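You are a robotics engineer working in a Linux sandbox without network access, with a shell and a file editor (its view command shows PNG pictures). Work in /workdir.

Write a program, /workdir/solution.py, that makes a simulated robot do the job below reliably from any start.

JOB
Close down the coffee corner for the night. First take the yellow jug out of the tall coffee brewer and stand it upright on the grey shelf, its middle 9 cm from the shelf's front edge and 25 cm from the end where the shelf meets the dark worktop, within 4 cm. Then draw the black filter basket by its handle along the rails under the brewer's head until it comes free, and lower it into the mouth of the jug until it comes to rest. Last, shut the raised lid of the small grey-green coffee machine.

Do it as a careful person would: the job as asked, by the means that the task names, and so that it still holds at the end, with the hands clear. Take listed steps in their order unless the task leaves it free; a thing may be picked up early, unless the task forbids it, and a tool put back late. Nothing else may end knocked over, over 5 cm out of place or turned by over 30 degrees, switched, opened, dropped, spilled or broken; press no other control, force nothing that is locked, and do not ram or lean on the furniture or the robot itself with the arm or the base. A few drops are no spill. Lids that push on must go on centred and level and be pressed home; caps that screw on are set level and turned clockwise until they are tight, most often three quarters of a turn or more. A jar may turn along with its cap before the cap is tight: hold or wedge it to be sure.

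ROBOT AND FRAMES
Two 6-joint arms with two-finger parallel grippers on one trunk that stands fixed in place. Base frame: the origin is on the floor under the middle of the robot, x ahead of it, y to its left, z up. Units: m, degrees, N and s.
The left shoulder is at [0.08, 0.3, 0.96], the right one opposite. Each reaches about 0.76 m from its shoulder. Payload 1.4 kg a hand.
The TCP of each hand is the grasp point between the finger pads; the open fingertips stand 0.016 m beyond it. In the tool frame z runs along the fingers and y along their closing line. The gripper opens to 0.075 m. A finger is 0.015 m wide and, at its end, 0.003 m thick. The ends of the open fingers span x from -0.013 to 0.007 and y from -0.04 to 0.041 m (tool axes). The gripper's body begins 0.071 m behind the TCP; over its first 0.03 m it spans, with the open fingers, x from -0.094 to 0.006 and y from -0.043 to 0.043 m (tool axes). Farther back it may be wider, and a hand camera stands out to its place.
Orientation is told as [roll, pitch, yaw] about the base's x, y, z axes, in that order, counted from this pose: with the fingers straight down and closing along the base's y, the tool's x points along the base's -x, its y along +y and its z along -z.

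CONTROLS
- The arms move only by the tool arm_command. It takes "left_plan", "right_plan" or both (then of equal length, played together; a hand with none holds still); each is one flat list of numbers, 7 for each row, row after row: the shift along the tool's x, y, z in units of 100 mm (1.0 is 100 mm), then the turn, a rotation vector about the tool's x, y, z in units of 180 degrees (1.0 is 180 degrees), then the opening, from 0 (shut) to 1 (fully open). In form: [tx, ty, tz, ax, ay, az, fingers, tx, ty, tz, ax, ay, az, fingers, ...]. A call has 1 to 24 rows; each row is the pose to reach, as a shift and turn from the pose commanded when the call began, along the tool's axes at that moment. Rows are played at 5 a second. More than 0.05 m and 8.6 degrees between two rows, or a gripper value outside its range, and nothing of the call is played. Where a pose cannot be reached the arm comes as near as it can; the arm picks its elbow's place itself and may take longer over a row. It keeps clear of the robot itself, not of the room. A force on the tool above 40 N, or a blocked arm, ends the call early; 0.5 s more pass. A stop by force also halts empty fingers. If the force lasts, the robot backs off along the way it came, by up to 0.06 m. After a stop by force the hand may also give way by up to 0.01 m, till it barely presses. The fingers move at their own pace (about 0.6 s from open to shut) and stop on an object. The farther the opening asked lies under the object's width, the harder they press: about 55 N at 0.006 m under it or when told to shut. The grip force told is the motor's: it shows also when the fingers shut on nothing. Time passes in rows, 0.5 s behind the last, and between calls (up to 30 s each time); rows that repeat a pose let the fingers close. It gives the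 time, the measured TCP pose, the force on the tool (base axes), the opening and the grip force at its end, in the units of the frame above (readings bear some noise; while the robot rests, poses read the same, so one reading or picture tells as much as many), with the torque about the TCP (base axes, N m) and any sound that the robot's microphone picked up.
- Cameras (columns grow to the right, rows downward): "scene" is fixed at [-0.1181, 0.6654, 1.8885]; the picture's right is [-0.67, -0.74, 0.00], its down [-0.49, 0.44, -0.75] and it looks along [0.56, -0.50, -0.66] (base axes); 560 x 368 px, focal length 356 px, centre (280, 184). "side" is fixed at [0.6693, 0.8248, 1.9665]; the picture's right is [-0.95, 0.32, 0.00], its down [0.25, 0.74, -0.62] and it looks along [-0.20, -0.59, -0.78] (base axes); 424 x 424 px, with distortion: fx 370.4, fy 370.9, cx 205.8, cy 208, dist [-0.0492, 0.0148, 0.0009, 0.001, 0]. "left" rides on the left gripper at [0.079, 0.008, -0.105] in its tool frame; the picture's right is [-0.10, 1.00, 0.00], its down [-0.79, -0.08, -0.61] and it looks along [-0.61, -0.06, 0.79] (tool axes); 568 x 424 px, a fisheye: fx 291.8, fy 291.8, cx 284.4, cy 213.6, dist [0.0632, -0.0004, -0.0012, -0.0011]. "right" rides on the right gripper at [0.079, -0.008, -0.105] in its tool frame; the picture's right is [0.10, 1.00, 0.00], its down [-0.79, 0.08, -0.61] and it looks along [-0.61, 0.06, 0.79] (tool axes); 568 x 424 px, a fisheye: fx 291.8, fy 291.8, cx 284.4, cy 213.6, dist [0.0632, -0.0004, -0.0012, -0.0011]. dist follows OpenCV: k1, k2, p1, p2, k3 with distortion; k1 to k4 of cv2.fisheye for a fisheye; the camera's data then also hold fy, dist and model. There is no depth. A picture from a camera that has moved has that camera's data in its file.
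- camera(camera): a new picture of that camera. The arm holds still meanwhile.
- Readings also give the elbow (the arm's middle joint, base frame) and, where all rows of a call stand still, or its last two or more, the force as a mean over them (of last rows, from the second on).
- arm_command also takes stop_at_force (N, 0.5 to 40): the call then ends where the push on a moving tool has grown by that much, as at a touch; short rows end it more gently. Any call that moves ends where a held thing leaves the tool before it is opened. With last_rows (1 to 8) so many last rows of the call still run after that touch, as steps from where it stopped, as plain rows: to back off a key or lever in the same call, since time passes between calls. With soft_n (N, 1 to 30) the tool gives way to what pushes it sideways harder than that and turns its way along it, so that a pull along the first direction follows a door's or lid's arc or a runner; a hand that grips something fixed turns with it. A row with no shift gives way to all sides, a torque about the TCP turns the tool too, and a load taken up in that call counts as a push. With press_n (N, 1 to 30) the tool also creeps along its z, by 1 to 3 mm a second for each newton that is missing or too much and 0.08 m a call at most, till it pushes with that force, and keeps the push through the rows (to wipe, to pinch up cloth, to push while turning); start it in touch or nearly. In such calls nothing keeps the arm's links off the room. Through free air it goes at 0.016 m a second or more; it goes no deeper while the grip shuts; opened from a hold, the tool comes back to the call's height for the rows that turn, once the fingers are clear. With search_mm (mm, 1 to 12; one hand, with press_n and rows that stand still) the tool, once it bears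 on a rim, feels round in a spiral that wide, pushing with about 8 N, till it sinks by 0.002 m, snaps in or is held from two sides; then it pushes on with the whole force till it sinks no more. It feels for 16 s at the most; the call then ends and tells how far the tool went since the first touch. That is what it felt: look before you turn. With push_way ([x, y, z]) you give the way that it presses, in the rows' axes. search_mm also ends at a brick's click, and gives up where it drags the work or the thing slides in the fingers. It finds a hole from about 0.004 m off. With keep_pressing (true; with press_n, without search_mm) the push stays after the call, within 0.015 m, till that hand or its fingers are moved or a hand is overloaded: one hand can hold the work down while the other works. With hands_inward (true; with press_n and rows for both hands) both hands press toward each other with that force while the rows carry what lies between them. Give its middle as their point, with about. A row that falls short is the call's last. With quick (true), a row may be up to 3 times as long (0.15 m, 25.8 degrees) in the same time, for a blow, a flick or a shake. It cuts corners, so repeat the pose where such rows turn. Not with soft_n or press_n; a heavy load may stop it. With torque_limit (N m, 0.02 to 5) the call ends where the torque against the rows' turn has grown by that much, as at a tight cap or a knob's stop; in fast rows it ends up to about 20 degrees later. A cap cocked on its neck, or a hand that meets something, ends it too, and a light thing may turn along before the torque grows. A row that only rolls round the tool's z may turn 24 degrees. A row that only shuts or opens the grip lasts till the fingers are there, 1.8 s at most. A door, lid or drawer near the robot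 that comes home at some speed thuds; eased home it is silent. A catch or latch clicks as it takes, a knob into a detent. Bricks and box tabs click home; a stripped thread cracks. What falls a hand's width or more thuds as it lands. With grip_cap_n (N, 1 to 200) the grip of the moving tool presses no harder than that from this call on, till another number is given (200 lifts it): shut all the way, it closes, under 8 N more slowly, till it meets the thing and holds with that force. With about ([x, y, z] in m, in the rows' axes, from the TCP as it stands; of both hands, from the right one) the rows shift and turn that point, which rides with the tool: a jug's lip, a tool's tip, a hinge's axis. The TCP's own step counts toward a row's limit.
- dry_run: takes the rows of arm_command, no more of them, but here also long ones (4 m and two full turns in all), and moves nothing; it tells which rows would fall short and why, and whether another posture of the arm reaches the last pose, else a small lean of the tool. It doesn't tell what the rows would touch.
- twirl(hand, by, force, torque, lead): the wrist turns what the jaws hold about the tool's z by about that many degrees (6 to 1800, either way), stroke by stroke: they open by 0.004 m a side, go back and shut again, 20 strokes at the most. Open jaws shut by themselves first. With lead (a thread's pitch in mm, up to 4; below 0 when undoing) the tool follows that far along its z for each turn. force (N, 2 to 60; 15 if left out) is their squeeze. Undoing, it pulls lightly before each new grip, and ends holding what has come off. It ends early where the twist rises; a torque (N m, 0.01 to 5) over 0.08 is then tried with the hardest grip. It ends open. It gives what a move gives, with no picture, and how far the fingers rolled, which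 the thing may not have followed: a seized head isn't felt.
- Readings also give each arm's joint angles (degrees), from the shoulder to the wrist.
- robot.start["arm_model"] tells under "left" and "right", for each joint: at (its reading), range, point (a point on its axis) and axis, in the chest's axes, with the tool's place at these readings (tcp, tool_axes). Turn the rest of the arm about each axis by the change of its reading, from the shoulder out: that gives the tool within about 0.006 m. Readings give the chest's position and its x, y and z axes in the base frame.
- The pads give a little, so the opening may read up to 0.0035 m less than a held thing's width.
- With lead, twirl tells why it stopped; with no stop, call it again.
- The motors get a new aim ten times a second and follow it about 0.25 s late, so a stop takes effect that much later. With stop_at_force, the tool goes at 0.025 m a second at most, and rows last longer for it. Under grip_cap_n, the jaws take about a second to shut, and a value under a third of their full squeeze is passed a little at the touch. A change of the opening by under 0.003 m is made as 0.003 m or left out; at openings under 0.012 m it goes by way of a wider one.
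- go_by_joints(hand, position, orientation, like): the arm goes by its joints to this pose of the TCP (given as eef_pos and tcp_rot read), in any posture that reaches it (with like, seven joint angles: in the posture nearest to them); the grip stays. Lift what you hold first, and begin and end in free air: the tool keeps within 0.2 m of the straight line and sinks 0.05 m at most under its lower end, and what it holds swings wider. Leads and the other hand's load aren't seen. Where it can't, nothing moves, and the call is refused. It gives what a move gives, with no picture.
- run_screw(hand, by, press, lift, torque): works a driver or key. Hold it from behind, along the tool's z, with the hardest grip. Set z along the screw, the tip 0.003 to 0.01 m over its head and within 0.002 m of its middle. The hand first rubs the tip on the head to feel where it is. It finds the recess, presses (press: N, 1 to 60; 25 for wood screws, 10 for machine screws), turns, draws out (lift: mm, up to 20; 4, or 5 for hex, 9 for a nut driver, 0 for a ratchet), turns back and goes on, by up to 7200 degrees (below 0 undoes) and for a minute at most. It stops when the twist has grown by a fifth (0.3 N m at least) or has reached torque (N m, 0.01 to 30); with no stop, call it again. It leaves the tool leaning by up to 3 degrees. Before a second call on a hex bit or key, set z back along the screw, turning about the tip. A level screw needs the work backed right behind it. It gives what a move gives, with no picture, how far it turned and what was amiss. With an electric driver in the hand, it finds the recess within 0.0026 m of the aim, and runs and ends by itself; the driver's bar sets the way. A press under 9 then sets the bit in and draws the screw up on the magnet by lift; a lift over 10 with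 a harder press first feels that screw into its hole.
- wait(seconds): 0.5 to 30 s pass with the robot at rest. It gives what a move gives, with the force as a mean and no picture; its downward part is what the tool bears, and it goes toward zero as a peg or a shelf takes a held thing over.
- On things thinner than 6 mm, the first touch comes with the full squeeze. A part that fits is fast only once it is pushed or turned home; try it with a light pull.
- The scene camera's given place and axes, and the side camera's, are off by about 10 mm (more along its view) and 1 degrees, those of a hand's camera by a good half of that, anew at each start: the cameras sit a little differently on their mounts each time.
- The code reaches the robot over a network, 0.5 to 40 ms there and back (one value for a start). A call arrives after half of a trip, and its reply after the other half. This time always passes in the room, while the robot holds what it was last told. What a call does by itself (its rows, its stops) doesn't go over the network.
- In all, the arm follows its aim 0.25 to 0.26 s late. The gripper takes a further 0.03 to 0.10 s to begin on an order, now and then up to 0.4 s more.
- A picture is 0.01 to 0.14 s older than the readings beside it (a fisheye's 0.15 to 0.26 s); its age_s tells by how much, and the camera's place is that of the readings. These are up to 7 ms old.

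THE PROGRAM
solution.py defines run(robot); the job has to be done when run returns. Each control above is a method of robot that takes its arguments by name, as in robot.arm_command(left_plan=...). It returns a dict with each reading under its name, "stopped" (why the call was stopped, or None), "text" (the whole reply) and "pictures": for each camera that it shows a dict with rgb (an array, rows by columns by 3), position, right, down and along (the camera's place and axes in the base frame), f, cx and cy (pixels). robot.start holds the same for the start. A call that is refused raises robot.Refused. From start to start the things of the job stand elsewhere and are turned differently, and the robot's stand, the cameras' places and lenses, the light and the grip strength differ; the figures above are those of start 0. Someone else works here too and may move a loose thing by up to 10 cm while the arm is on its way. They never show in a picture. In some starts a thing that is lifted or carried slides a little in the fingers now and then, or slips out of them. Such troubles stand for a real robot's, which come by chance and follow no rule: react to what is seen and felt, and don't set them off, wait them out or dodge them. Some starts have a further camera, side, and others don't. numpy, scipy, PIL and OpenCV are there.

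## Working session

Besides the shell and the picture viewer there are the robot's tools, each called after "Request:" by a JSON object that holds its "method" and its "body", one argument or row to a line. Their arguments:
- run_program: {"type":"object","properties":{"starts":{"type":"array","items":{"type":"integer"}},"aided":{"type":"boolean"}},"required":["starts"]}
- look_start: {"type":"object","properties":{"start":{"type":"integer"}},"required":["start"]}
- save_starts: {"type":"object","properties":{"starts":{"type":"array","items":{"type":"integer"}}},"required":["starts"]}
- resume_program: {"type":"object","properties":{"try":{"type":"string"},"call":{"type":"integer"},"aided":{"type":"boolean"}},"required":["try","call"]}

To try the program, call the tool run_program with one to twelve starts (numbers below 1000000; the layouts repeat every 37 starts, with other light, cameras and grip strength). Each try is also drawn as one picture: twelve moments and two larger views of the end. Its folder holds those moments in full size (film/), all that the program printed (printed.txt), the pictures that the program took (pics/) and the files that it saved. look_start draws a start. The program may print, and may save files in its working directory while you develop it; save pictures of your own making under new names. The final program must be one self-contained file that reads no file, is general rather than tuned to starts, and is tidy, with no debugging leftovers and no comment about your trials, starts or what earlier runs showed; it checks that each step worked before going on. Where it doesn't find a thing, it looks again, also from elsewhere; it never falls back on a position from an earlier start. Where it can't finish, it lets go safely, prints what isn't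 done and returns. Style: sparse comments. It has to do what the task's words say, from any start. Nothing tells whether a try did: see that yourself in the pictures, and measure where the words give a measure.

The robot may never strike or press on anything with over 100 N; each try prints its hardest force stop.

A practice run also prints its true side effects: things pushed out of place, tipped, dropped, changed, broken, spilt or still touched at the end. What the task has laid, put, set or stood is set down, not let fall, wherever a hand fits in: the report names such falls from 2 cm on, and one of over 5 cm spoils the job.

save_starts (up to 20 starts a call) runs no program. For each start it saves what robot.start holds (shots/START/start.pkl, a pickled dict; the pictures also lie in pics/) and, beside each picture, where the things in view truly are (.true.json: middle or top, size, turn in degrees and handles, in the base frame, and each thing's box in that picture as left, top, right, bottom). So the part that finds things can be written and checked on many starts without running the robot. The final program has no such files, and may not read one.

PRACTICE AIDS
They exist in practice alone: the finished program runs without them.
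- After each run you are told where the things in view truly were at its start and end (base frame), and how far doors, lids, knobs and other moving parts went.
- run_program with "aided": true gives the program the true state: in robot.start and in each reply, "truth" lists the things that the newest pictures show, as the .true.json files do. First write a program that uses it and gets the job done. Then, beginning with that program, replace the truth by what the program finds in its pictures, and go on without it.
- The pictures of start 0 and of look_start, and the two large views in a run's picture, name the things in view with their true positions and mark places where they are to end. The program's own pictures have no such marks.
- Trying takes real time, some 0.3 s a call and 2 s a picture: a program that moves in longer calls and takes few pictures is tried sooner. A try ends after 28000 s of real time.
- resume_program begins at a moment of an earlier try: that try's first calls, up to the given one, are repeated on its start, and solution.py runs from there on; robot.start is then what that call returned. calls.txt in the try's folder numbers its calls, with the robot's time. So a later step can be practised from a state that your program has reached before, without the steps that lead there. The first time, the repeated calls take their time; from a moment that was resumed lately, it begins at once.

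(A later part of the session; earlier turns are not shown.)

Request:
{"method": "run_program", "body": {
  "starts": [189,195,196,197,201,204,208,212,217,218,221,186]
}}

```text
start 189: the program ran to its end; ended at 250 s after 126 calls; force stops 0; side effects: none; picture: runs/042_start189/film.png
truly, at the start (base frame, m): yellow coffee jug middle [0.556, -0.266, 1.023], turned 0.0 degrees; coffee shelf top [0.55, 0.2, 0.9], turned -90.0 degrees; mesh filter basket middle [0.524, -0.235, 1.273], turned -90.0 degrees; coffee pad machine lid middle [0.637, -0.018, 1.251], turned to 60.0 degrees (shut 0.0, open 95.0); filter coffee brewer cord middle [0.525, -0.353, 0.922]; filter coffee brewer plug middle [0.51, -0.375, 1.0], turned -180.0 degrees; steel airpot middle [0.684, 0.166, 1.052], turned -152.0 degrees; kitchen roll middle [0.765, 0.3, 1.027], turned -90.0 degrees; coffee pad machine middle [0.647, -0.018, 1.035], turned -90.0 degrees
truly, at the end (base frame, m): yellow coffee jug middle [0.515, 0.314, 0.995], turned -172.0 degrees; coffee shelf top [0.55, 0.2, 0.9], turned -90.0 degrees; mesh filter basket middle [0.504, 0.287, 1.069], turned -50.0 degrees; coffee pad machine lid middle [0.594, -0.018, 1.193], turned to -0.0 degrees (shut 0.0, open 95.0); filter coffee brewer plug middle [0.51, -0.375, 1.0], turned -180.0 degrees; filter coffee brewer brew button middle [0.464, -0.297, 1.392], slid to -0.0 (shut 0.0, open 0.004); filter coffee brewer cord middle [0.525, -0.353, 0.922]
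truly, parts that move: coffee pad machine lid turns from 0 (shut) to 95 (open) degrees: 60 at the start, -0 to 60 on the way, -0 at the end; coffee pad machine brew button slides from 0 (shut) to 4 (open) mm: -0 at the start, -0 to -0 on the way, -0 at the end; filter coffee brewer tank lid turns from 0 (shut) to 100 (open) degrees: -0 at the start, -0 to -0 on the way, -0 at the end; filter coffee brewer brew button slides from 0 (shut) to 4 (open) mm: -0 at the start, -0 to -0 on the way, -0 at the end; steel airpot lid turns from 0 (shut) to 105 (open) degrees: -0 at the start, -0 to -0 on the way, -0 at the end; steel airpot pump button slides from 0 (shut) to 32 (open) mm: -0 at the start, -0 to -0 on the way, -0 at the end
SURVEY [ 0.089 -0.835] 0 
PLAN right rim az,dip [-10.  20.] roll 0.0 G [0.019 0.059 0.184] -> yaw 70
  STOP 32 stopped in row 19 (right hand): the held thing left the tool; the commanded pose is now the measured one
Trying again, as the right arm came to a halt (stopped in row 19 (right hand): the held thing left the tool; the commanded pose is now the measured one).
SURVEY [ 0.151 -0.796] 152 
PLAN right loop az,dip [31.5  0. ] roll 0.0 G [ 0.106 -0.005  0.125] -> yaw -172
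SURVEY [ 0.102 -0.253] -174 
PLAN right handle az,dip [ 0. -5.] roll 0.0 G [-0.119  0.    -0.002] -> yaw 40
SURVEY [ 0.063 -0.276] 42 
Trying again, as no hand can get at the jug.
SURVEY [ 0.081 -0.256] 9 
F 20 True [ 2. -0.  2.] [15. -6.]

start 195: the program ran to its end; ended at 223 s after 111 calls; force stops 0; side effects: none; picture: runs/042_start195/film.png
truly, at the start (base frame, m): yellow coffee jug middle [0.593, -0.208, 1.023], turned -89.0 degrees; coffee shelf top [0.55, 0.2, 0.9], turned -90.0 degrees; mesh filter basket middle [0.524, -0.235, 1.273], turned -90.0 degrees; coffee pad machine lid middle [0.637, -0.018, 1.251], turned to 60.0 degrees (shut 0.0, open 95.0); filter coffee brewer cord middle [0.525, -0.353, 0.922]; filter coffee brewer plug middle [0.51, -0.375, 1.0], turned -180.0 degrees; steel airpot middle [0.684, 0.166, 1.052], turned -152.0 degrees; kitchen roll middle [0.765, 0.3, 1.027], turned -90.0 degrees; coffee pad machine brew button middle [0.516, -0.018, 1.1], slid to -0.0 (shut 0.0, open 0.004); coffee pad machine middle [0.647, -0.018, 1.035], turned -90.0 degrees
truly, at the end (base frame, m): yellow coffee jug middle [0.517, 0.307, 0.995], turned -136.0 degrees; coffee shelf top [0.55, 0.2, 0.9], turned -90.0 degrees; mesh filter basket middle [0.505, 0.289, 1.069], turned -40.0 degrees; coffee pad machine lid middle [0.594, -0.018, 1.193], turned to -0.0 degrees (shut 0.0, open 95.0); filter coffee brewer plug middle [0.51, -0.375, 1.0], turned -180.0 degrees; filter coffee brewer brew button middle [0.464, -0.297, 1.392], slid to -0.0 (shut 0.0, open 0.004); filter coffee brewer cord middle [0.525, -0.353, 0.922]
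truly, parts that move: coffee pad machine lid turns from 0 (shut) to 95 (open) degrees: 60 at the start, -0 to 60 on the way, -0 at the end; coffee pad machine brew button slides from 0 (shut) to 4 (open) mm: -0 at the start, -0 to -0 on the way, -0 at the end; filter coffee brewer tank lid turns from 0 (shut) to 100 (open) degrees: -0 at the start, -0 to -0 on the way, -0 at the end; filter coffee brewer brew button slides from 0 (shut) to 4 (open) mm: -0 at the start, -0 to -0 on the way, -0 at the end; steel airpot lid turns from 0 (shut) to 105 (open) degrees: -0 at the start, -0 to -0 on the way, -0 at the end; steel airpot pump button slides from 0 (shut) to 32 (open) mm: -0 at the start, -0 to -0 on the way, -0 at the end
SURVEY [ 0.15  -0.751] -88 
PLAN right loop az,dip [11.5 20. ] roll 0.0 G [0.108 0.006 0.088] -> yaw -145
SURVEY [ 0.067 -0.807] -148 
PLAN left loop az,dip [-38.5   0. ] roll 0.0 G [0.107 0.006 0.125] -> yaw -138
SURVEY [ 0.097 -0.245] -135 
PLAN right handle az,dip [ 0. -5.] roll 0.0 G [-0.119  0.    -0.002] -> yaw 50
SURVEY [ 0.096 -0.245] -138 
F 34 True [ 2. -1.  2.] [15. -6.]

start 196: the program ran to its end; ended at 167 s after 86 calls; force stops 0; side effects: none; picture: runs/042_start196/film.png
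truly, at the start (base frame, m): yellow coffee jug middle [0.536, -0.22, 1.023], turned -111.0 degrees; coffee shelf top [0.55, 0.2, 0.9], turned -90.0 degrees; mesh filter basket middle [0.524, -0.235, 1.273], turned -90.0 degrees; coffee pad machine lid middle [0.637, -0.018, 1.251], turned to 60.0 degrees (shut 0.0, open 95.0); filter coffee brewer cord middle [0.525, -0.353, 0.922]; filter coffee brewer plug middle [0.51, -0.375, 1.0], turned -180.0 degrees; steel airpot middle [0.684, 0.166, 1.052], turned -152.0 degrees; kitchen roll middle [0.765, 0.3, 1.027], turned -90.0 degrees; coffee pad machine brew button middle [0.516, -0.018, 1.1], slid to -0.0 (shut 0.0, open 0.004); coffee pad machine middle [0.647, -0.018, 1.035], turned -90.0 degrees
truly, at the end (base frame, m): yellow coffee jug middle [0.527, 0.304, 0.995], turned -91.0 degrees; coffee shelf top [0.55, 0.2, 0.9], turned -90.0 degrees; mesh filter basket middle [0.497, 0.293, 1.069], turned -40.0 degrees; coffee pad machine lid middle [0.594, -0.018, 1.193], turned to -0.0 degrees (shut 0.0, open 95.0); filter coffee brewer plug middle [0.51, -0.375, 1.0], turned -180.0 degrees; filter coffee brewer brew button middle [0.464, -0.297, 1.392], slid to -0.0 (shut 0.0, open 0.004); filter coffee brewer cord middle [0.525, -0.353, 0.922]
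truly, parts that move: coffee pad machine lid turns from 0 (shut) to 95 (open) degrees: 60 at the start, -0 to 60 on the way, -0 at the end; coffee pad machine brew button slides from 0 (shut) to 4 (open) mm: -0 at the start, -0 to -0 on the way, -0 at the end; filter coffee brewer brew button slides from 0 (shut) to 4 (open) mm: -0 at the start, -0 to -0 on the way, -0 at the end; filter coffee brewer tank lid turns from 0 (shut) to 100 (open) degrees: -0 at the start, -0 to -0 on the way, -0 at the end; steel airpot lid turns from 0 (shut) to 105 (open) degrees: -0 at the start, -0 to -0 on the way, -0 at the end; steel airpot pump button slides from 0 (shut) to 32 (open) mm: -0 at the start, -0 to -0 on the way, -0 at the end
SURVEY [ 0.105 -0.764] -111 
PLAN right loop az,dip [9. 0.] roll 0.0 G [0.106 0.005 0.125] -> yaw -91
SURVEY [ 0.089 -0.24 ] -93 
PLAN right handle az,dip [ 0. -5.] roll 0.0 G [-0.119  0.    -0.002] -> yaw 50
SURVEY [ 0.088 -0.241] -92 
F 12 True [ 3. -0.  3.] [15. -6.]

start 197: the program ran to its end; ended at 165 s after 86 calls; force stops 0; side effects: none; picture: runs/042_start197/film.png
truly, at the start (base frame, m): yellow coffee jug middle [0.541, -0.321, 1.023], turned -165.0 degrees; coffee shelf top [0.55, 0.1, 0.9], turned -90.0 degrees; mesh filter basket middle [0.524, -0.335, 1.273], turned -90.0 degrees; coffee pad machine lid middle [0.637, -0.118, 1.251], turned to 60.0 degrees (shut 0.0, open 95.0); filter coffee brewer cord middle [0.525, -0.453, 0.922]; filter coffee brewer plug middle [0.51, -0.475, 1.0], turned -180.0 degrees; coffee pad machine brew button middle [0.516, -0.118, 1.1], slid to -0.0 (shut 0.0, open 0.004); coffee pad machine middle [0.647, -0.118, 1.035], turned -90.0 degrees; kitchen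 roll middle [0.765, 0.2, 1.027], turned -90.0 degrees; coffee drawers top drawer middle [0.461, 0.679, 0.766], slid to 0.0 (shut 0.0, open 0.39); steel airpot middle [0.684, 0.066, 1.052], turned -152.0 degrees
truly, at the end (base frame, m): yellow coffee jug middle [0.522, 0.203, 0.995], turned -114.0 degrees; coffee shelf top [0.55, 0.1, 0.9], turned -90.0 degrees; mesh filter basket middle [0.491, 0.204, 1.069], turned -61.0 degrees; coffee pad machine lid middle [0.594, -0.118, 1.193], turned to -0.0 degrees (shut 0.0, open 95.0); filter coffee brewer plug middle [0.51, -0.475, 1.0], turned -180.0 degrees; filter coffee brewer brew button middle [0.464, -0.397, 1.392], slid to -0.0 (shut 0.0, open 0.004); filter coffee brewer cord middle [0.525, -0.453, 0.922]; coffee pad machine brew button middle [0.516, -0.118, 1.1], slid to -0.0 (shut 0.0, open 0.004); filter coffee brewer tank lid middle [0.594, -0.335, 1.453], turned to -0.0 degrees (shut 0.0, open 100.0)
truly, parts that move: coffee pad machine lid turns from 0 (shut) to 95 (open) degrees: 60 at the start, -0 to 60 on the way, -0 at the end; coffee pad machine brew button slides from 0 (shut) to 4 (open) mm: -0 at the start, -0 to -0 on the way, -0 at the end; coffee drawers top drawer slides from 0 (shut) to 390 (open) mm: 0 at the start, 0 to 0 on the way, 0 at the end; filter coffee brewer tank lid turns from 0 (shut) to 100 (open) degrees: -0 at the start, -0 to -0 on the way, -0 at the end; filter coffee brewer brew button slides from 0 (shut) to 4 (open) mm: -0 at the start, -0 to -0 on the way, -0 at the end; steel airpot lid turns from 0 (shut) to 105 (open) degrees: -0 at the start, -0 to -0 on the way, -0 at the end; steel airpot pump button slides from 0 (shut) to 32 (open) mm: -0 at the start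, -0 to -0 on the way, -0 at the end
SURVEY [ 0.125 -0.783] -165 
PLAN right loop az,dip [-45.  10.] roll 0.0 G [0.106 0.005 0.124] -> yaw -115
SURVEY [ 0.094 -0.243] -114 
PLAN right handle az,dip [0. 5.] roll 0.0 G [-0.119  0.    -0.002] -> yaw 30
SURVEY [ 0.093 -0.243] -114 
F 12 True [ 1. -0.  3.] [ 5. -6.]

start 201: the program ran to its end; ended at 189 s after 93 calls; force stops 0; side effects: none; picture: runs/042_start201/film.png
truly, at the start (base frame, m): yellow coffee jug middle [0.556, -0.286, 1.023], turned 176.0 degrees; coffee shelf top [0.55, 0.15, 0.9], turned -90.0 degrees; mesh filter basket middle [0.524, -0.285, 1.273], turned -90.0 degrees; coffee pad machine lid middle [0.637, -0.068, 1.251], turned to 60.0 degrees (shut 0.0, open 95.0); filter coffee brewer cord middle [0.525, -0.403, 0.922]; filter coffee brewer plug middle [0.51, -0.425, 1.0], turned -180.0 degrees; coffee pad machine brew button middle [0.516, -0.068, 1.1], slid to -0.0 (shut 0.0, open 0.004); steel airpot middle [0.684, 0.116, 1.052], turned -152.0 degrees; kitchen roll middle [0.765, 0.25, 1.027], turned -90.0 degrees; coffee pad machine middle [0.647, -0.068, 1.035], turned -90.0 degrees
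truly, at the end (base frame, m): yellow coffee jug middle [0.516, 0.256, 0.995], turned -151.0 degrees; mesh filter basket middle [0.506, 0.237, 1.061], turned -44.0 degrees; coffee pad machine lid middle [0.594, -0.068, 1.193], turned to -0.0 degrees (shut 0.0, open 95.0); filter coffee brewer plug middle [0.51, -0.425, 1.0], turned -180.0 degrees; filter coffee brewer brew button middle [0.464, -0.347, 1.392], slid to -0.0 (shut 0.0, open 0.004); filter coffee brewer cord middle [0.525, -0.403, 0.922]
truly, parts that move: coffee pad machine lid turns from 0 (shut) to 95 (open) degrees: 60 at the start, -0 to 60 on the way, -0 at the end; coffee pad machine brew button slides from 0 (shut) to 4 (open) mm: -0 at the start, -0 to -0 on the way, -0 at the end; filter coffee brewer brew button slides from 0 (shut) to 4 (open) mm: -0 at the start, -0 to -0 on the way, -0 at the end; filter coffee brewer tank lid turns from 0 (shut) to 100 (open) degrees: -0 at the start, -0 to -0 on the way, -0 at the end; steel airpot lid turns from 0 (shut) to 105 (open) degrees: -0 at the start, -0 to -0 on the way, -0 at the end; steel airpot pump button slides from 0 (shut) to 32 (open) mm: -0 at the start, -0 to -0 on the way, -0 at the end
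SURVEY [ 0.141 -0.808] 177 
PLAN left loop az,dip [-63.   0.] roll 0.0 G [0.106 0.005 0.125] -> yaw -116
Trying again, as the jug does not seem to be where it was.
SURVEY [ 0.143 -0.778] 178 
PLAN left loop az,dip [-71.5   0. ] roll 0.0 G [0.107 0.006 0.125] -> yaw -152
SURVEY [ 0.101 -0.252] -150 
PLAN right handle az,dip [0. 5.] roll 0.0 G [-0.119  0.    -0.002] -> yaw 40
SURVEY [ 0.1   -0.252] -152 
F 12 True [2. 0. 3.] [15. -6.]

start 204: the program ran to its end; ended at 186 s after 91 calls; force stops 0; side effects: none; picture: runs/042_start204/film.png
truly, at the start (base frame, m): yellow coffee jug middle [0.561, -0.297, 1.023], turned -180.0 degrees; coffee shelf top [0.55, 0.1, 0.9], turned -90.0 degrees; mesh filter basket middle [0.524, -0.335, 1.273], turned -90.0 degrees; coffee pad machine lid middle [0.637, -0.118, 1.251], turned to 60.0 degrees (shut 0.0, open 95.0); filter coffee brewer cord middle [0.525, -0.453, 0.922]; filter coffee brewer plug middle [0.51, -0.475, 1.0], turned -180.0 degrees; coffee pad machine brew button middle [0.516, -0.118, 1.1], slid to -0.0 (shut 0.0, open 0.004); coffee pad machine middle [0.647, -0.118, 1.035], turned -90.0 degrees; coffee drawers top drawer middle [0.461, 0.679, 0.766], slid to 0.0 (shut 0.0, open 0.39); kitchen roll middle [0.765, 0.2, 1.027], turned -90.0 degrees; steel airpot middle [0.684, 0.066, 1.052], turned -152.0 degrees
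truly, at the end (base frame, m): yellow coffee jug middle [0.514, 0.215, 0.995], turned -162.0 degrees; coffee shelf top [0.55, 0.1, 0.9], turned -90.0 degrees; mesh filter basket middle [0.502, 0.197, 1.059], turned -55.0 degrees; coffee pad machine lid middle [0.594, -0.118, 1.193], turned to -0.0 degrees (shut 0.0, open 95.0); filter coffee brewer plug middle [0.51, -0.475, 1.0], turned -180.0 degrees; filter coffee brewer brew button middle [0.464, -0.397, 1.392], slid to -0.0 (shut 0.0, open 0.004); filter coffee brewer cord middle [0.525, -0.453, 0.922]; coffee pad machine brew button middle [0.516, -0.118, 1.1], slid to -0.0 (shut 0.0, open 0.004); filter coffee brewer tank lid middle [0.594, -0.335, 1.453], turned to -0.0 degrees (shut 0.0, open 100.0)
truly, parts that move: coffee pad machine lid turns from 0 (shut) to 95 (open) degrees: 60 at the start, -0 to 60 on the way, -0 at the end; coffee pad machine brew button slides from 0 (shut) to 4 (open) mm: -0 at the start, -0 to -0 on the way, -0 at the end; coffee drawers top drawer slides from 0 (shut) to 390 (open) mm: 0 at the start, 0 to 0 on the way, 0 at the end; filter coffee brewer tank lid turns from 0 (shut) to 100 (open) degrees: -0 at the start, -0 to -0 on the way, -0 at the end; filter coffee brewer brew button slides from 0 (shut) to 4 (open) mm: -0 at the start, -0 to -0 on the way, -0 at the end; steel airpot lid turns from 0 (shut) to 105 (open) degrees: -0 at the start, -0 to -0 on the way, -0 at the end; steel airpot pump button slides from 0 (shut) to 32 (open) mm: -0 at the start, -0 to -0 on the way, -0 at the end
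SURVEY [ 0.143 -0.765] -178 
PLAN left loop az,dip [-58.5   0. ] roll 0.0 G [0.106 0.005 0.125] -> yaw -162
SURVEY [ 0.1   -0.246] -162 
PLAN right handle az,dip [0. 5.] roll 0.0 G [-0.119  0.    -0.002] -> yaw 30
SURVEY [ 0.099 -0.248] -162 
F 34 True [ 1. -0.  2.] [ 5. -6.]

start 208: the program ran to its end; ended at 174 s after 87 calls; force stops 0; side effects: none; picture: runs/042_start208/film.png
truly, at the start (base frame, m): yellow coffee jug middle [0.546, -0.229, 1.023], turned -162.0 degrees; coffee shelf top [0.55, 0.2, 0.9], turned -90.0 degrees; mesh filter basket middle [0.524, -0.235, 1.273], turned -90.0 degrees; coffee pad machine lid middle [0.637, -0.018, 1.251], turned to 60.0 degrees (shut 0.0, open 95.0); filter coffee brewer cord middle [0.525, -0.353, 0.922]; filter coffee brewer plug middle [0.51, -0.375, 1.0], turned -180.0 degrees; steel airpot middle [0.684, 0.166, 1.052], turned -152.0 degrees; kitchen roll middle [0.765, 0.3, 1.027], turned -90.0 degrees; coffee pad machine brew button middle [0.516, -0.018, 1.1], slid to -0.0 (shut 0.0, open 0.004); coffee pad machine middle [0.647, -0.018, 1.035], turned -90.0 degrees
truly, at the end (base frame, m): yellow coffee jug middle [0.516, 0.304, 0.995], turned -139.0 degrees; coffee shelf top [0.55, 0.2, 0.9], turned -90.0 degrees; mesh filter basket middle [0.499, 0.29, 1.07], turned -50.0 degrees; coffee pad machine lid middle [0.594, -0.018, 1.193], turned to -0.0 degrees (shut 0.0, open 95.0); filter coffee brewer plug middle [0.51, -0.375, 1.0], turned -180.0 degrees; filter coffee brewer brew button middle [0.464, -0.297, 1.392], slid to -0.0 (shut 0.0, open 0.004); filter coffee brewer cord middle [0.525, -0.353, 0.922]
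truly, parts that move: coffee pad machine lid turns from 0 (shut) to 95 (open) degrees: 60 at the start, -0 to 60 on the way, -0 at the end; coffee pad machine brew button slides from 0 (shut) to 4 (open) mm: -0 at the start, -0 to -0 on the way, -0 at the end; steel airpot lid turns from 0 (shut) to 105 (open) degrees: -0 at the start, -0 to -0 on the way, -0 at the end; filter coffee brewer brew button slides from 0 (shut) to 4 (open) mm: -0 at the start, -0 to -0 on the way, -0 at the end; filter coffee brewer tank lid turns from 0 (shut) to 100 (open) degrees: -0 at the start, -0 to -0 on the way, -0 at the end; steel airpot pump button slides from 0 (shut) to 32 (open) mm: -0 at the start, -0 to -0 on the way, -0 at the end
SURVEY [ 0.13  -0.791] -162 
PLAN left loop az,dip [-52.   0.] roll 0.0 G [0.107 0.006 0.125] -> yaw -142
SURVEY [ 0.097 -0.249] -141 
PLAN right handle az,dip [ 0. -5.] roll 0.0 G [-0.119  0.    -0.002] -> yaw 40
SURVEY [ 0.096 -0.25 ] -141 
F 20 True [3. 1. 3.] [15. -6.]

start 212: the program ran to its end; ended at 264 s after 142 calls; force stops 0; side effects: none; picture: runs/042_start212/film.png
truly, at the start (base frame, m): yellow coffee jug middle [0.557, -0.206, 1.023], turned 1.0 degrees; coffee shelf top [0.55, 0.2, 0.9], turned -90.0 degrees; mesh filter basket middle [0.524, -0.235, 1.273], turned -90.0 degrees; coffee pad machine lid middle [0.637, -0.018, 1.251], turned to 60.0 degrees (shut 0.0, open 95.0); filter coffee brewer cord middle [0.525, -0.353, 0.922]; filter coffee brewer plug middle [0.51, -0.375, 1.0], turned -180.0 degrees; steel airpot middle [0.684, 0.166, 1.052], turned -152.0 degrees; kitchen roll middle [0.765, 0.3, 1.027], turned -90.0 degrees; coffee pad machine brew button middle [0.516,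 -0.018, 1.1], slid to -0.0 (shut 0.0, open 0.004); coffee pad machine middle [0.647, -0.018, 1.035], turned -90.0 degrees
truly, at the end (base frame, m): yellow coffee jug middle [0.526, 0.319, 0.995], turned -168.0 degrees; coffee shelf top [0.55, 0.2, 0.9], turned -90.0 degrees; mesh filter basket middle [0.519, 0.289, 1.07], turned -41.0 degrees; coffee pad machine lid middle [0.602, -0.014, 1.193], turned to -0.0 degrees (shut 0.0, open 95.0); filter coffee brewer plug middle [0.51, -0.375, 1.0], turned -180.0 degrees; filter coffee brewer brew button middle [0.464, -0.297, 1.392], slid to -0.0 (shut 0.0, open 0.004); filter coffee brewer cord middle [0.525, -0.353, 0.922]
truly, parts that move: coffee pad machine lid turns from 0 (shut) to 95 (open) degrees: 60 at the start, -0 to 60 on the way, -0 at the end; coffee pad machine brew button slides from 0 (shut) to 4 (open) mm: -0 at the start, -0 to -0 on the way, -0 at the end; steel airpot lid turns from 0 (shut) to 105 (open) degrees: -0 at the start, -0 to -0 on the way, -0 at the end; filter coffee brewer brew button slides from 0 (shut) to 4 (open) mm: -0 at the start, -0 to -0 on the way, -0 at the end; filter coffee brewer tank lid turns from 0 (shut) to 100 (open) degrees: -0 at the start, -0 to -0 on the way, -0 at the end; steel airpot pump button slides from 0 (shut) to 32 (open) mm: -0 at the start, -0 to -0 on the way, -0 at the end
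SURVEY [ 0.09  -0.776] 2 
PLAN right rim az,dip [-38.5  20. ] roll 0.0 G [-0.033 -0.052  0.184] -> yaw 58
SURVEY [ 0.063 -0.794] 57 
PLAN right loop az,dip [-13.   0.] roll 0.0 G [0.107 0.006 0.125] -> yaw 134
SURVEY [ 0.07  -0.799] 136 
PLAN right loop az,dip [16.5 10. ] roll 0.0 G [ 0.106 -0.005  0.124] -> yaw -164
SURVEY [ 0.109 -0.247] -168 
PLAN right handle az,dip [ 0. -5.] roll 0.0 G [-0.119  0.    -0.002] -> yaw 50
SURVEY [ 0.093 -0.252] 27 
F 12 True [ 2. -1.  4.] [15. -6.]

start 217: the program ran to its end; ended at 170 s after 87 calls; force stops 0; side effects: none; picture: runs/042_start217/film.png
truly, at the start (base frame, m): yellow coffee jug middle [0.556, -0.269, 1.023], turned -139.0 degrees; coffee shelf top [0.55, 0.15, 0.9], turned -90.0 degrees; mesh filter basket middle [0.524, -0.285, 1.273], turned -90.0 degrees; coffee pad machine lid middle [0.637, -0.068, 1.251], turned to 60.0 degrees (shut 0.0, open 95.0); filter coffee brewer cord middle [0.525, -0.403, 0.922]; filter coffee brewer plug middle [0.51, -0.425, 1.0], turned -180.0 degrees; coffee pad machine brew button middle [0.516, -0.068, 1.1], slid to -0.0 (shut 0.0, open 0.004); steel airpot middle [0.684, 0.116, 1.052], turned -152.0 degrees; kitchen roll middle [0.765, 0.25, 1.027], turned -90.0 degrees; coffee pad machine middle [0.647, -0.068, 1.035], turned -90.0 degrees; coffee drawers top drawer middle [0.461, 0.729, 0.766], slid to 0.0 (shut 0.0, open 0.39)
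truly, at the end (base frame, m): yellow coffee jug middle [0.533, 0.249, 0.995], turned -88.0 degrees; coffee shelf top [0.55, 0.15, 0.9], turned -90.0 degrees; mesh filter basket middle [0.497, 0.247, 1.059], turned -53.0 degrees; coffee pad machine lid middle [0.594, -0.068, 1.193], turned to -0.0 degrees (shut 0.0, open 95.0); filter coffee brewer plug middle [0.51, -0.425, 1.0], turned -180.0 degrees; filter coffee brewer brew button middle [0.464, -0.347, 1.392], slid to -0.0 (shut 0.0, open 0.004); filter coffee brewer cord middle [0.525, -0.403, 0.922]
truly, parts that move: coffee pad machine lid turns from 0 (shut) to 95 (open) degrees: 60 at the start, -0 to 60 on the way, -0 at the end; coffee pad machine brew button slides from 0 (shut) to 4 (open) mm: -0 at the start, -0 to -0 on the way, -0 at the end; coffee drawers top drawer slides from 0 (shut) to 390 (open) mm: 0 at the start, 0 to 0 on the way, 0 at the end; filter coffee brewer brew button slides from 0 (shut) to 4 (open) mm: -0 at the start, -0 to -0 on the way, -0 at the end; filter coffee brewer tank lid turns from 0 (shut) to 100 (open) degrees: -0 at the start, -0 to -0 on the way, -0 at the end; steel airpot lid turns from 0 (shut) to 105 (open) degrees: -0 at the start, -0 to -0 on the way, -0 at the end; steel airpot pump button slides from 0 (shut) to 32 (open) mm: -0 at the start, -0 to -0 on the way, -0 at the end
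SURVEY [ 0.136 -0.772] -140 
PLAN right loop az,dip [-29.5   0. ] roll 0.0 G [0.107 0.006 0.125] -> yaw -90
SURVEY [ 0.094 -0.245] -90 
PLAN right handle az,dip [0. 5.] roll 0.0 G [-0.119  0.    -0.002] -> yaw 40
SURVEY [ 0.092 -0.245] -90 
F 20 True [ 2. -1.  2.] [15. -6.]

start 218: the program ran to its end; ended at 177 s after 86 calls; force stops 0; side effects: none; picture: runs/042_start218/film.png
truly, at the start (base frame, m): yellow coffee jug middle [0.563, -0.099, 1.023], turned -170.0 degrees; coffee shelf top [0.55, 0.3, 0.9], turned -90.0 degrees; mesh filter basket middle [0.524, -0.135, 1.273], turned -90.0 degrees; coffee pad machine lid middle [0.637, 0.082, 1.251], turned to 60.0 degrees (shut 0.0, open 95.0); filter coffee brewer plug middle [0.51, -0.275, 1.0], turned -180.0 degrees; coffee pad machine brew button middle [0.516, 0.082, 1.1], slid to -0.0 (shut 0.0, open 0.004); steel airpot middle [0.684, 0.266, 1.052], turned -152.0 degrees; coffee pad machine middle [0.647, 0.082, 1.035], turned -90.0 degrees; kitchen roll middle [0.765, 0.4, 1.027], turned -90.0 degrees; pad machine water tank middle [0.742, 0.082, 1.038], turned -90.0 degrees
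truly, at the end (base frame, m): yellow coffee jug middle [0.525, 0.398, 0.995], turned -104.0 degrees; coffee shelf top [0.55, 0.3, 0.9], turned -90.0 degrees; mesh filter basket middle [0.483, 0.424, 1.069], turned -91.0 degrees; coffee pad machine lid middle [0.594, 0.082, 1.193], turned to -0.0 degrees (shut 0.0, open 95.0); filter coffee brewer plug middle [0.51, -0.275, 1.0], turned -180.0 degrees; filter coffee brewer cord middle [0.525, -0.253, 0.922]; filter coffee brewer brew button middle [0.464, -0.197, 1.392], slid to -0.0 (shut 0.0, open 0.004)
truly, parts that move: coffee pad machine lid turns from 0 (shut) to 95 (open) degrees: 60 at the start, -0 to 60 on the way, -0 at the end; coffee pad machine brew button slides from 0 (shut) to 4 (open) mm: -0 at the start, -0 to -0 on the way, -0 at the end; steel airpot lid turns from 0 (shut) to 105 (open) degrees: -0 at the start, -0 to -0 on the way, -0 at the end; filter coffee brewer brew button slides from 0 (shut) to 4 (open) mm: -0 at the start, -0 to -0 on the way, -0 at the end; filter coffee brewer tank lid turns from 0 (shut) to 100 (open) degrees: -0 at the start, -0 to -0 on the way, -0 at the end; steel airpot pump button slides from 0 (shut) to 32 (open) mm: -0 at the start, -0 to -0 on the way, -0 at the end
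SURVEY [ 0.148 -0.764] -171 
PLAN left loop az,dip [-51.   0.] roll 0.0 G [0.106 0.005 0.125] -> yaw -104
SURVEY [ 0.092 -0.247] -104 
PLAN left handle az,dip [  0. -15.] roll 0.0 G [-0.119  0.    -0.002] -> yaw 0
SURVEY [ 0.092 -0.247] -104 
F 28 True [ 1. -0.  2.] [ 0. -6.]

start 221: the program ran to its end; ended at 195 s after 92 calls; force stops 0; side effects: none; picture: runs/042_start221/film.png
truly, at the start (base frame, m): yellow coffee jug middle [0.54, -0.246, 1.023], turned 166.0 degrees; coffee shelf top [0.55, 0.2, 0.9], turned -90.0 degrees; mesh filter basket middle [0.524, -0.235, 1.273], turned -90.0 degrees; coffee pad machine lid middle [0.637, -0.018, 1.251], turned to 60.0 degrees (shut 0.0, open 95.0); filter coffee brewer cord middle [0.525, -0.353, 0.922]; filter coffee brewer plug middle [0.51, -0.375, 1.0], turned -180.0 degrees; steel airpot middle [0.684, 0.166, 1.052], turned -152.0 degrees; kitchen roll middle [0.765, 0.3, 1.027], turned -90.0 degrees; coffee pad machine brew button middle [0.516, -0.018, 1.1], slid to -0.0 (shut 0.0, open 0.004); coffee pad machine middle [0.647, -0.018, 1.035], turned -90.0 degrees
truly, at the end (base frame, m): yellow coffee jug middle [0.518, 0.306, 0.995], turned -148.0 degrees; coffee shelf top [0.55, 0.2, 0.9], turned -90.0 degrees; mesh filter basket middle [0.511, 0.286, 1.059], turned -40.0 degrees; coffee pad machine lid middle [0.594, -0.018, 1.193], turned to -0.0 degrees (shut 0.0, open 95.0); filter coffee brewer plug middle [0.51, -0.375, 1.0], turned -180.0 degrees; filter coffee brewer brew button middle [0.464, -0.297, 1.392], slid to -0.0 (shut 0.0, open 0.004); filter coffee brewer cord middle [0.525, -0.353, 0.922]
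truly, parts that move: coffee pad machine lid turns from 0 (shut) to 95 (open) degrees: 60 at the start, -0 to 60 on the way, -0 at the end; coffee pad machine brew button slides from 0 (shut) to 4 (open) mm: -0 at the start, -0 to -0 on the way, -0 at the end; filter coffee brewer brew button slides from 0 (shut) to 4 (open) mm: -0 at the start, -0 to -0 on the way, -0 at the end; filter coffee brewer tank lid turns from 0 (shut) to 100 (open) degrees: -0 at the start, -0 to -0 on the way, -0 at the end; steel airpot lid turns from 0 (shut) to 105 (open) degrees: -0 at the start, -0 to -0 on the way, -0 at the end; steel airpot pump button slides from 0 (shut) to 32 (open) mm: -0 at the start, -0 to -0 on the way, -0 at the end
SURVEY [ 0.124 -0.822] 166 
PLAN left loop az,dip [-83.5   0. ] roll 0.0 G [0.107 0.006 0.125] -> yaw -147
Trying again, as the jug does not seem to be where it was.
SURVEY [ 0.124 -0.822] 166 
PLAN left loop az,dip [-83.5   0. ] roll 0.0 G [0.107 0.006 0.125] -> yaw -147
SURVEY [ 0.106 -0.247] -147 
PLAN right handle az,dip [ 0. -5.] roll 0.0 G [-0.119  0.    -0.002] -> yaw 50
SURVEY [ 0.1   -0.251] -150 
F 28 True [ 1. -1.  4.] [15. -6.]

start 186: the program ran to its end; ended at 217 s after 111 calls; force stops 0; side effects: none; picture: runs/042_start186/film.png
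truly, at the start (base frame, m): yellow coffee jug middle [0.56, -0.227, 1.023], turned 25.0 degrees; coffee shelf top [0.55, 0.2, 0.9], turned -90.0 degrees; mesh filter basket middle [0.524, -0.235, 1.273], turned -90.0 degrees; coffee pad machine lid middle [0.637, -0.018, 1.251], turned to 60.0 degrees (shut 0.0, open 95.0); filter coffee brewer cord middle [0.525, -0.353, 0.922]; filter coffee brewer plug middle [0.51, -0.375, 1.0], turned -180.0 degrees; steel airpot middle [0.684, 0.166, 1.052], turned -152.0 degrees; kitchen roll middle [0.765, 0.3, 1.027], turned -90.0 degrees; coffee pad machine brew button middle [0.516, -0.018, 1.1], slid to -0.0 (shut 0.0, open 0.004); coffee pad machine middle [0.647, -0.018, 1.035], turned -90.0 degrees
truly, at the end (base frame, m): yellow coffee jug middle [0.517, 0.324, 0.995], turned 100.0 degrees; mesh filter basket middle [0.491, 0.265, 1.06], turned -43.0 degrees; coffee pad machine lid middle [0.594, -0.018, 1.193], turned to -0.0 degrees (shut 0.0, open 95.0); filter coffee brewer plug middle [0.51, -0.375, 1.0], turned -180.0 degrees; filter coffee brewer brew button middle [0.464, -0.297, 1.392], slid to -0.0 (shut 0.0, open 0.004); filter coffee brewer cord middle [0.525, -0.353, 0.922]
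truly, parts that move: coffee pad machine lid turns from 0 (shut) to 95 (open) degrees: 60 at the start, -0 to 60 on the way, -0 at the end; coffee pad machine brew button slides from 0 (shut) to 4 (open) mm: -0 at the start, -0 to -0 on the way, -0 at the end; filter coffee brewer brew button slides from 0 (shut) to 4 (open) mm: -0 at the start, -0 to -0 on the way, -0 at the end; filter coffee brewer tank lid turns from 0 (shut) to 100 (open) degrees: -0 at the start, -0 to -0 on the way, -0 at the end; steel airpot lid turns from 0 (shut) to 105 (open) degrees: -0 at the start, -0 to -0 on the way, -0 at the end; steel airpot pump button slides from 0 (shut) to 32 (open) mm: -0 at the start, -0 to -0 on the way, -0 at the end
SURVEY [ 0.095 -0.808] 26 
PLAN right rim az,dip [-44.5  20. ] roll 0.0 G [-0.055 -0.029  0.184] -> yaw 92
  STOP 36 stopped in row 5 (right hand): the arm was blocked; the commanded pose is now the measured one
Trying again, as the right arm came to a halt (stopped in row 5 (right hand): the arm was blocked; the commanded pose is now the measured one).
SURVEY [ 0.058 -0.799] 93 
PLAN left loop az,dip [-27.   0.] roll 0.0 G [ 0.106 -0.005  0.125] -> yaw 100
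SURVEY [ 0.083 -0.273] 101 
PLAN right handle az,dip [0. 5.] roll 0.0 G [-0.119  0.    -0.002] -> yaw 50
SURVEY [ 0.082 -0.273] 102 
F 20 True [ 2. -1.  3.] [15. -6.]
```

```bash
cd /workdir; L=runs/042_start189/log.txt; awk '/grip 0.000/{f=1} f{print; n++} n>28{exit}' $L | cut -c1-170 | grep -v trim; echo ......; tac $L | awk '{print} /-- let_go/{exit}' | tac | cut -c1-150 | grep -v "trim\| err " | head -60
```

```text
26 grip 0.000 right p [ 0.111 -0.777  0.212] az,dip [-10.5  19.9] lag [-2.8 -0.7  0.3] F [-2.0, 0.0, 0.3] open 0.0101 51.9
27   fit jug 0.87 [ 0.096 -0.837  0.029] yaw 1.8 tilt 0.8 toward 35 | was [ 0.092 -0.837  0.029] | 
27   fit jug 0.87 [ 0.096 -0.837  0.029] yaw 2.6 tilt 0.8 toward 29 | was [ 0.092 -0.837  0.029] | 
27   fit jug 0.86 [ 0.096 -0.837  0.029] yaw 3.9 tilt 0.8 toward 27 | was [ 0.092 -0.837  0.029] | 
28 err [ 0.8  0.  -5.5] 1.0 right p [ 0.106 -0.778  0.214] az,dip [-12.1  20.2] lag [  1.2   3.3 -23.5] F [2.7, -0.4, -3.9] open 0.0097 51.8
29   fit jug 0.92 [ 0.09  -0.838  0.03 ] yaw 0.1 tilt 0.9 toward 30 | was [ 0.085 -0.838  0.03 ] | 
29   fit jug 0.92 [ 0.09  -0.838  0.03 ] yaw 0.9 tilt 0.9 toward 26 | was [ 0.085 -0.838  0.03 ] | 
29   fit jug 0.92 [ 0.089 -0.838  0.03 ] yaw 2.1 tilt 0.9 toward 25 | was [ 0.085 -0.838  0.03 ] | 
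30 err [-4.2 -0.2 -5.5] 1.7 right p [ 0.052 -0.741  0.214] az,dip [-9.1 20.9] lag [ -4.3   3.2 -21.6] F [3.4, 2.6, 0.5] open 0.0097 52.0
31   fit jug 0.87 [ 0.036 -0.802  0.03 ] yaw 3.1 tilt 1.5 toward 20 | was [ 0.031 -0.803  0.031] | 
31   fit jug 0.77 [ 0.039 -0.802  0.031] yaw 3.8 tilt 0.7 toward 52 | was [ 0.031 -0.803  0.031] | 
31   fit jug 0.87 [ 0.035 -0.802  0.03 ] yaw 4.8 tilt 1.6 toward 17 | was [ 0.031 -0.803  0.031] | 
  STOP 32 stopped in row 19 (right hand): the held thing left the tool; the commanded pose is now the measured one
33 renewed None right p [ 0.002 -0.757  0.244] az,dip [47.3 16.5] lag [ 0.6 -0.  -9.1] F [-0.2, 1.4, -3.3] open 0.0 40.3
-- let_go t 60.1
34 grip 0.036 right p [ 0.002 -0.757  0.246] az,dip [47.1 16.2] lag [ 0.4  0.1 -6.6] F [0.8, 0.5, -0.8] open 0.0359 0.1
35 err [ 1.6 -0.2 -3.2] 0.7 right p [-0.056 -0.821  0.278] az,dip [47.  16.6] lag [ 1.6 -0.2 -3.2] F [1.0, 1.7, -1.8] open 0.0359 0.0
  !! move_jug the right arm came to a halt (stopped in row 19 (right hand): the held thing left the tool; the commanded pose is now the measured one)
  !! move_jug the right arm came to a halt (stopped in row 19 (right hand): the held thing left the tool; the commanded pose is now the measured one)
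Trying again, as the right arm came to a halt (stopped in row 19 (right hand): the held thing left the tool; the commanded pose is now the measured one).
36 err [ 0.6 -0.2  0. ] 0.6 right p [-0.067 -0.874  0.268] az,dip [19.8 41.5] lag [ 0.6 -0.2  0. ] F [-1.6, 0.8, -3.9] open 0.0749 0.1
37 align right 0.72 shift [-33.3 -23.3  -0.9] turn [ 1.5  0.9 -2.2]
37   fit jug 0.66 [ 0.151 -0.796  0.028] yaw 0.0 tilt 0.1 toward -67 | was [ 0.16  -0.795  0.028] | 
37   fit jug 0.18 [ 0.077 -0.802  0.028] yaw 59.7 tilt 0.0 toward -111 | was [ 0.063 -0.801  0.028] | 
37   fit jug 0.71 [ 0.151 -0.796  0.028] yaw 152.3 tilt 0.1 toward -46 | was [ 0.151 -0.796  0.028] | 
38 err [-1.6  0.7 -0.7] 0.5 right p [-0.07  -0.736  0.239] az,dip [-19.5  35.1] lag [-1.6  0.7 -0.7] F [0.1, -2.9, -3.8] open 0.0749 0.0
39 align right 0.66 shift [-32.6 -21.2  -0.3] turn [ 1.5 -1.1 -1.5]
39   fit jug 0.84 [ 0.15  -0.796  0.028] yaw 0.0 tilt 0.0 toward 75 | was [ 0.154 -0.795  0.028] | 
39   fit jug 0.84 [ 0.15  -0.796  0.028] yaw 151.5 tilt 0.0 toward 71 | was [ 0.151 -0.796  0.028] | 
......
-- let_go t 167.1
95 grip 0.048 right p [ 0.007 -0.332  0.194] az,dip [ 40.2 -16.7] lag [-1.2 -1.  11.6] F [0.0, 0.0, 1.7] open 0.0476 0.1
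-- park t 170.5
99 align left 0.68 shift [-34.4 -23.2  -4.6] turn [ 1.   1.4 -2.4]
99   fit jug 0.89 [ 0.1   -0.254 -0.   ] yaw 0.0 tilt 0.0 toward -71 | was [ 0.106 -0.252  0.   ] | 
99   fit jug 0.9 [ 0.1   -0.253 -0.   ] yaw -172.4 tilt 0.0 toward -69 | was [ 0.106 -0.247  0.   ] | 
99   fit jug 0.89 [ 0.1   -0.254 -0.   ] yaw 18.0 tilt 0.0 toward -77 | was [ 0.1   -0.253 -0.   ] | 
99   fit basket 0.48 [ 0.104 -0.253  0.192] yaw -128.5 tilt 3.5 toward 26 | was [ 0.102 -0.25   0.19 ] | 
101 align left 0.62 shift [-33.  -23.7  -3.5] turn [-0.  -0.6 -2.2]
101   fit jug 0.59 [ 0.066 -0.246  0.   ] yaw -0.0 tilt 0.1 toward -113 | was [ 0.052 -0.24   0.   ] | 
101   fit jug 0.3 [ 0.074 -0.25   0.   ] yaw 18.0 tilt 0.0 toward 54 | was [ 0.1   -0.254  0.   ] | 
101   fit jug 0.81 [ 0.1   -0.254  0.   ] yaw -1.5 tilt 0.0 toward -90 | was [ 0.086 -0.255 -0.   ] | 
101   fit jug 0.53 [ 0.07  -0.248 -0.   ] yaw -1.5 tilt 0.0 toward -56 | was [ 0.086 -0.255 -0.   ] | 
-- park t 181.4
104 align right 0.75 shift [-32.4 -24.2  -2.4] turn [ 0.1  0.8 -2.5]
104   fit jug 0.8 [ 0.102 -0.253 -0.001] yaw 0.0 tilt 0.0 toward 156 | was [ 0.106 -0.246  0.   ] | 
104   fit jug 0.81 [ 0.099 -0.255 -0.   ] yaw 14.9 tilt 0.0 toward 132 | was [ 0.087 -0.256  0.   ] | 
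104   fit jug 0.81 [ 0.1   -0.254  0.   ] yaw 10.5 tilt 0.0 toward -84 | was [ 0.085 -0.254  0.   ] | 
104   fit jug 0.62 [ 0.069 -0.248 -0.   ] yaw 22.1 tilt 0.0 toward -98 | was [ 0.085 -0.254  0.   ] | 
104   fit jug 0.82 [ 0.099 -0.255 -0.   ] yaw 15.3 tilt 0.0 toward 140 | was [ 0.085 -0.254  0.   ] | 
106 align right 0.76 shift [-33.9 -26.2  -7.9] turn [-0.2  1.6 -1.5]
106   fit jug 0.61 [ 0.062 -0.277  0.001] yaw -0.0 tilt 0.1 toward 110 | was [ 0.058 -0.282  0.   ] | 
106   fit jug 0.59 [ 0.097 -0.256  0.001] yaw 18.0 tilt 0.1 toward 99 | was [ 0.089 -0.256  0.   ] | 
106   fit jug 0.79 [ 0.099 -0.254  0.001] yaw 36.0 tilt 0.0 toward -120 | was [ 0.071 -0.271  0.   ] | 
106   fit jug 0.36 [ 0.07  -0.249  0.001] yaw 34.6 tilt 0.0 toward -114 | was [ 0.071 -0.271  0.   ] | 
106   fit jug 0.69 [ 0.097 -0.258  0.001] yaw 36.0 tilt 0.0 toward 164 | was [ 0.071 -0.271  0.   ] | 
106   fit jug 0.6 [ 0.063 -0.276  0.001] yaw 36.0 tilt 0.1 toward 109 | was [ 0.071 -0.271  0.   ] | 
SURVEY [ 0.063 -0.276] 42 
-- move_jug t 192.6
  !! plan_jug no hand can get at the jug
  !! move_jug no hand can get at the jug
  !! move_jug no hand can get at the jug
Trying again, as no hand can get at the jug.
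-- park t 192.6
109 align left 0.68 shift [-34.5 -23.1  -4.5] turn [ 1.   1.5 -2.3]
109   fit jug 0.84 [ 0.1   -0.253 -0.   ] yaw 0.0 tilt 0.0 toward -55 | was [ 0.106 -0.252  0.   ] | 
109   fit jug 0.81 [ 0.099 -0.254  0.   ] yaw 42.0 tilt 0.0 toward -123 | was [ 0.063 -0.276  0.   ] | 
109   fit jug 0.84 [ 0.1   -0.253 -0.   ] yaw 16.5 tilt 0.0 toward -61 | was [ 0.1   -0.253 -0.   ] | 
109   fit basket 0.52 [ 0.104 -0.253  0.192] yaw -130.0 tilt 3.4 toward 30 | was [ 0.103 -0.25   0.19 ] | 
111 align left 0.63 shift [-32.8 -23.8  -3.6] turn [-0.  -0.6 -2.2]
111   fit jug 0.59 [ 0.065 -0.246 -0.   ] yaw -0.0 tilt 0.1 toward -111 | was [ 0.052 -0.24   0.   ] | 
111   fit jug 0.31 [ 0.073 -0.25   0.   ] yaw 16.6 tilt 0.0 toward 56 | was [ 0.1   -0.253  0.   ] | 
111   fit jug 0.83 [ 0.1   -0.254  0.   ] yaw -3.0 tilt 0.0 toward -88 | was [ 0.086 -0.255 -0.   ] | 
111   fit jug 0.55 [ 0.069 -0.248 -0.   ] yaw -3.0 tilt 0.0 toward -80 | was [ 0.086 -0.255 -0.   ] | 
-- park t 205.7
114 align right 0.75 shift [-31.9 -24.7  -2.7] turn [-0.   0.8 -2.5]
114   fit jug 0.79 [ 0.099 -0.256  0.   ] yaw -0.0 tilt 0.0 toward 157 | was [ 0.094 -0.264  0.   ] | 
114   fit jug 0.8 [ 0.099 -0.255 -0.   ] yaw 15.0 tilt 0.0 toward 134 | was [ 0.086 -0.256  0.   ] | 
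114   fit jug 0.84 [ 0.1   -0.254  0.   ] yaw 10.5 tilt 0.0 toward -84 | was [ 0.085 -0.254 -0.   ] | 
114   fit jug 0.62 [ 0.069 -0.248 -0.   ] yaw 22.2 tilt 0.0 toward -101 | was [ 0.085 -0.254 -0.   ] | 
114   fit jug 0.82 [ 0.099 -0.256 -0.   ] yaw 15.5 tilt 0.0 toward 143 | was [ 0.085 -0.254 -0.   ] | 
116 align right 0.74 shift [-33.  -24.8  -5.7] turn [ 0.4  1.2 -1.5]
116   fit jug 0.61 [ 0.061 -0.277  0.   ] yaw -0.0 tilt 0.1 toward 112 | was [ 0.058 -0.282  0.   ] | 
116   fit jug 0.61 [ 0.097 -0.256  0.001] yaw 18.0 tilt 0.1 toward 98 | was [ 0.089 -0.256  0.   ] | 
116   fit jug 0.81 [ 0.099 -0.254  0.001] yaw 36.0 tilt 0.0 toward -110 | was [ 0.071 -0.271  0.   ] | 
116   fit jug 0.61 [ 0.069 -0.248  0.   ] yaw 22.6 tilt 0.0 toward -98 | was [ 0.071 -0.271  0.   ] | 
116   fit jug 0.7 [ 0.097 -0.258  0.001] yaw 36.0 tilt 0.0 toward 167 | was [ 0.071 -0.271  0.   ] | 
116   fit jug 0.6 [ 0.062 -0.276  0.001] yaw 36.0 tilt 0.1 toward 111 | was [ 0.071 -0.271  0.   ] | 
SURVEY [ 0.081 -0.256] 9 
-- shut_lid t 217.1
```

```bash
cd /workdir; L=runs/042_start212/log.txt; tac $L | awk '{print} /-- let_go/{exit}' | tac | cut -c1-150 | grep -v "trim" | head -70
```

```text
-- let_go t 213.0
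123 grip 0.048 right p [ 0.031 -0.339  0.197] az,dip [51. -6.] lag [-1.8 -1.3 12. ] F [-1.2, -1.0, 2.2] open 0.0477 0.1
124 err [ 2.   2.9 -7.7] 1.1 right p [-0.002 -0.379  0.184] az,dip [51.1 -4.9] lag [ 2.   2.9 -7.7] F [3.0, 3.8, 0.2] open 0.0477 0.1
-- park t 216.7
126 err [-0.  -0.4 -1.5] 0.1 right p [-0.175 -1.024  0.249] az,dip [-34.9  50. ] lag [-0.  -0.4 -1.5] F [-0.4, 0.5, -2.7] open 0.0477 0.0
127 err [ 0.7  0.1 -0.1] 0.2 left p [-0.097 -0.318  0.268] az,dip [19.9 42. ] lag [ 0.7  0.1 -0.1] F [-1.0, 1.8, -4.0] open 0.0749 0.1
128 align left 0.5 shift [-1.5  1.4 -1.6] turn [ 0.3  0.5 -3.3]
128   fit jug 0.81 [ 0.107 -0.249  0.   ] yaw -0.0 tilt 0.0 toward -62 | was [ 0.106 -0.252  0.   ] | 
128   fit jug 0.8 [ 0.107 -0.249  0.   ] yaw -168.6 tilt 0.0 toward -47 | was [ 0.111 -0.242  0.   ] | 
128   fit jug 0.82 [ 0.107 -0.249  0.001] yaw 18.0 tilt 0.0 toward -51 | was [ 0.107 -0.249  0.   ] | 
128   fit basket 0.51 [ 0.112 -0.248  0.192] yaw -124.9 tilt 3.1 toward 9 | was [ 0.109 -0.246  0.19 ] | 
129 err [-0.4 -0.2 -0.8] 0.5 left p [-0.098 -0.182  0.267] az,dip [-19.4  42.3] lag [-0.4 -0.2 -0.8] F [-0.8, -3.9, -3.9] open 0.0749 0.1
130 align left 0.49 shift [2.2 2.6 0.4] turn [ 0.3 -2.1 -2.4]
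130   fit jug 0.67 [ 0.064 -0.24   0.   ] yaw -0.0 tilt 0.0 toward -109 | was [ 0.064 -0.234  0.   ] | 
130   fit jug 0.58 [ 0.108 -0.247 -0.   ] yaw 18.0 tilt 0.0 toward -19 | was [ 0.107 -0.249  0.   ] | 
130   fit jug 0.77 [ 0.106 -0.249  0.001] yaw 27.0 tilt 0.0 toward -128 | was [ 0.089 -0.251  0.   ] | 
130   fit jug 0.68 [ 0.066 -0.241  0.   ] yaw 24.0 tilt 0.0 toward -1 | was [ 0.089 -0.251  0.   ] | 
-- park t 228.3
131 err [2.2 1.1 0.8] 0.5 left p [-0.156 -0.152  0.251] az,dip [27.3 49.8] lag [2.2 1.1 0.8] F [0.9, 0.9, 1.9] open 0.0749 0.1
132 err [-1.3 -2.5 -3. ] 0.5 right p [-0.231 -0.671  0.247] az,dip [52.6 50.5] lag [-1.3 -2.5 -3. ] F [-0.3, -1.4, -3.2] open 0.0746 0.2
133 align right 0.58 shift [ 7.8  0.4 -8.8] turn [-2.1 -0.5  1.1]
133   fit jug 0.46 [ 0.101 -0.257  0.001] yaw -0.0 tilt 0.0 toward 157 | was [ 0.082 -0.27   0.   ] | 
133   fit jug 0.6 [ 0.109 -0.251 -0.   ] yaw 18.0 tilt 0.0 toward 150 | was [ 0.106 -0.249  0.   ] | 
133   fit jug 0.77 [ 0.106 -0.249  0.001] yaw 6.0 tilt 0.0 toward -147 | was [ 0.087 -0.249  0.   ] | 
133   fit jug 0.63 [ 0.066 -0.24   0.   ] yaw 6.0 tilt 0.0 toward 33 | was [ 0.087 -0.249  0.   ] | 
133   fit jug 0.65 [ 0.106 -0.252  0.   ] yaw 14.3 tilt 0.1 toward 135 | was [ 0.087 -0.249  0.   ] | 
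SURVEY [ 0.093 -0.252] 27 
-- shut_lid t 236.0
134 err [-2.9  0.7 -1.6] 0.6 right p [ 0.076 -0.609  0.453] az,dip [ 15.5 -18.7] lag [-2.9  0.7 -1.6] F [-4.4, -3.2, -5.2] open 0.0144 0.1
135 align right 0.67 shift [ 8.7  2.9 -8.1] turn [-3.8  1.5  0.7]
135   lid (np.True_, 60) expected 60
136 err [-4.1 -2.   5.3] 1.0 right p [ 0.153 -0.591  0.46 ] az,dip [ 14.7 -16.9] lag [-4.1 -2.   5.3] F [-5.8, -3.4, -5.2] open 0.0144 0.1
138 err [ 2.3 -0.9  9.1] 1.6 right p [ 0.084 -0.584  0.317] az,dip [14.9 -7.4] lag [ 2.3 -0.9  9.1] F [3.0, 2.1, 2.9] open 0.0144 0.2
  SOUND 139 ['heard: click']
F 12 True [ 2. -1.  4.] [15. -6.]
140 err [1.8 1.2 3.2] 0.8 right p [-0.021 -0.611  0.345] az,dip [14.4 -7.8] lag [1.8 1.2 3.2] F [2.3, 1.7, 1.8] open 0.0144 0.0
141 align right 0.56 shift [11.9  2.2 -8.3] turn [-3.6  0.6 -0. ]
141   lid (np.False_, 0) expected 0
-- park t 259.8
142 err [ 0.3  0.7 -0.3] 0.2 right p [-0.174 -1.023  0.25 ] az,dip [-35.1  49.9] lag [ 0.3  0.7 -0.3] F [-0.3, 1.6, -3.6] open 0.0144 0.0
```

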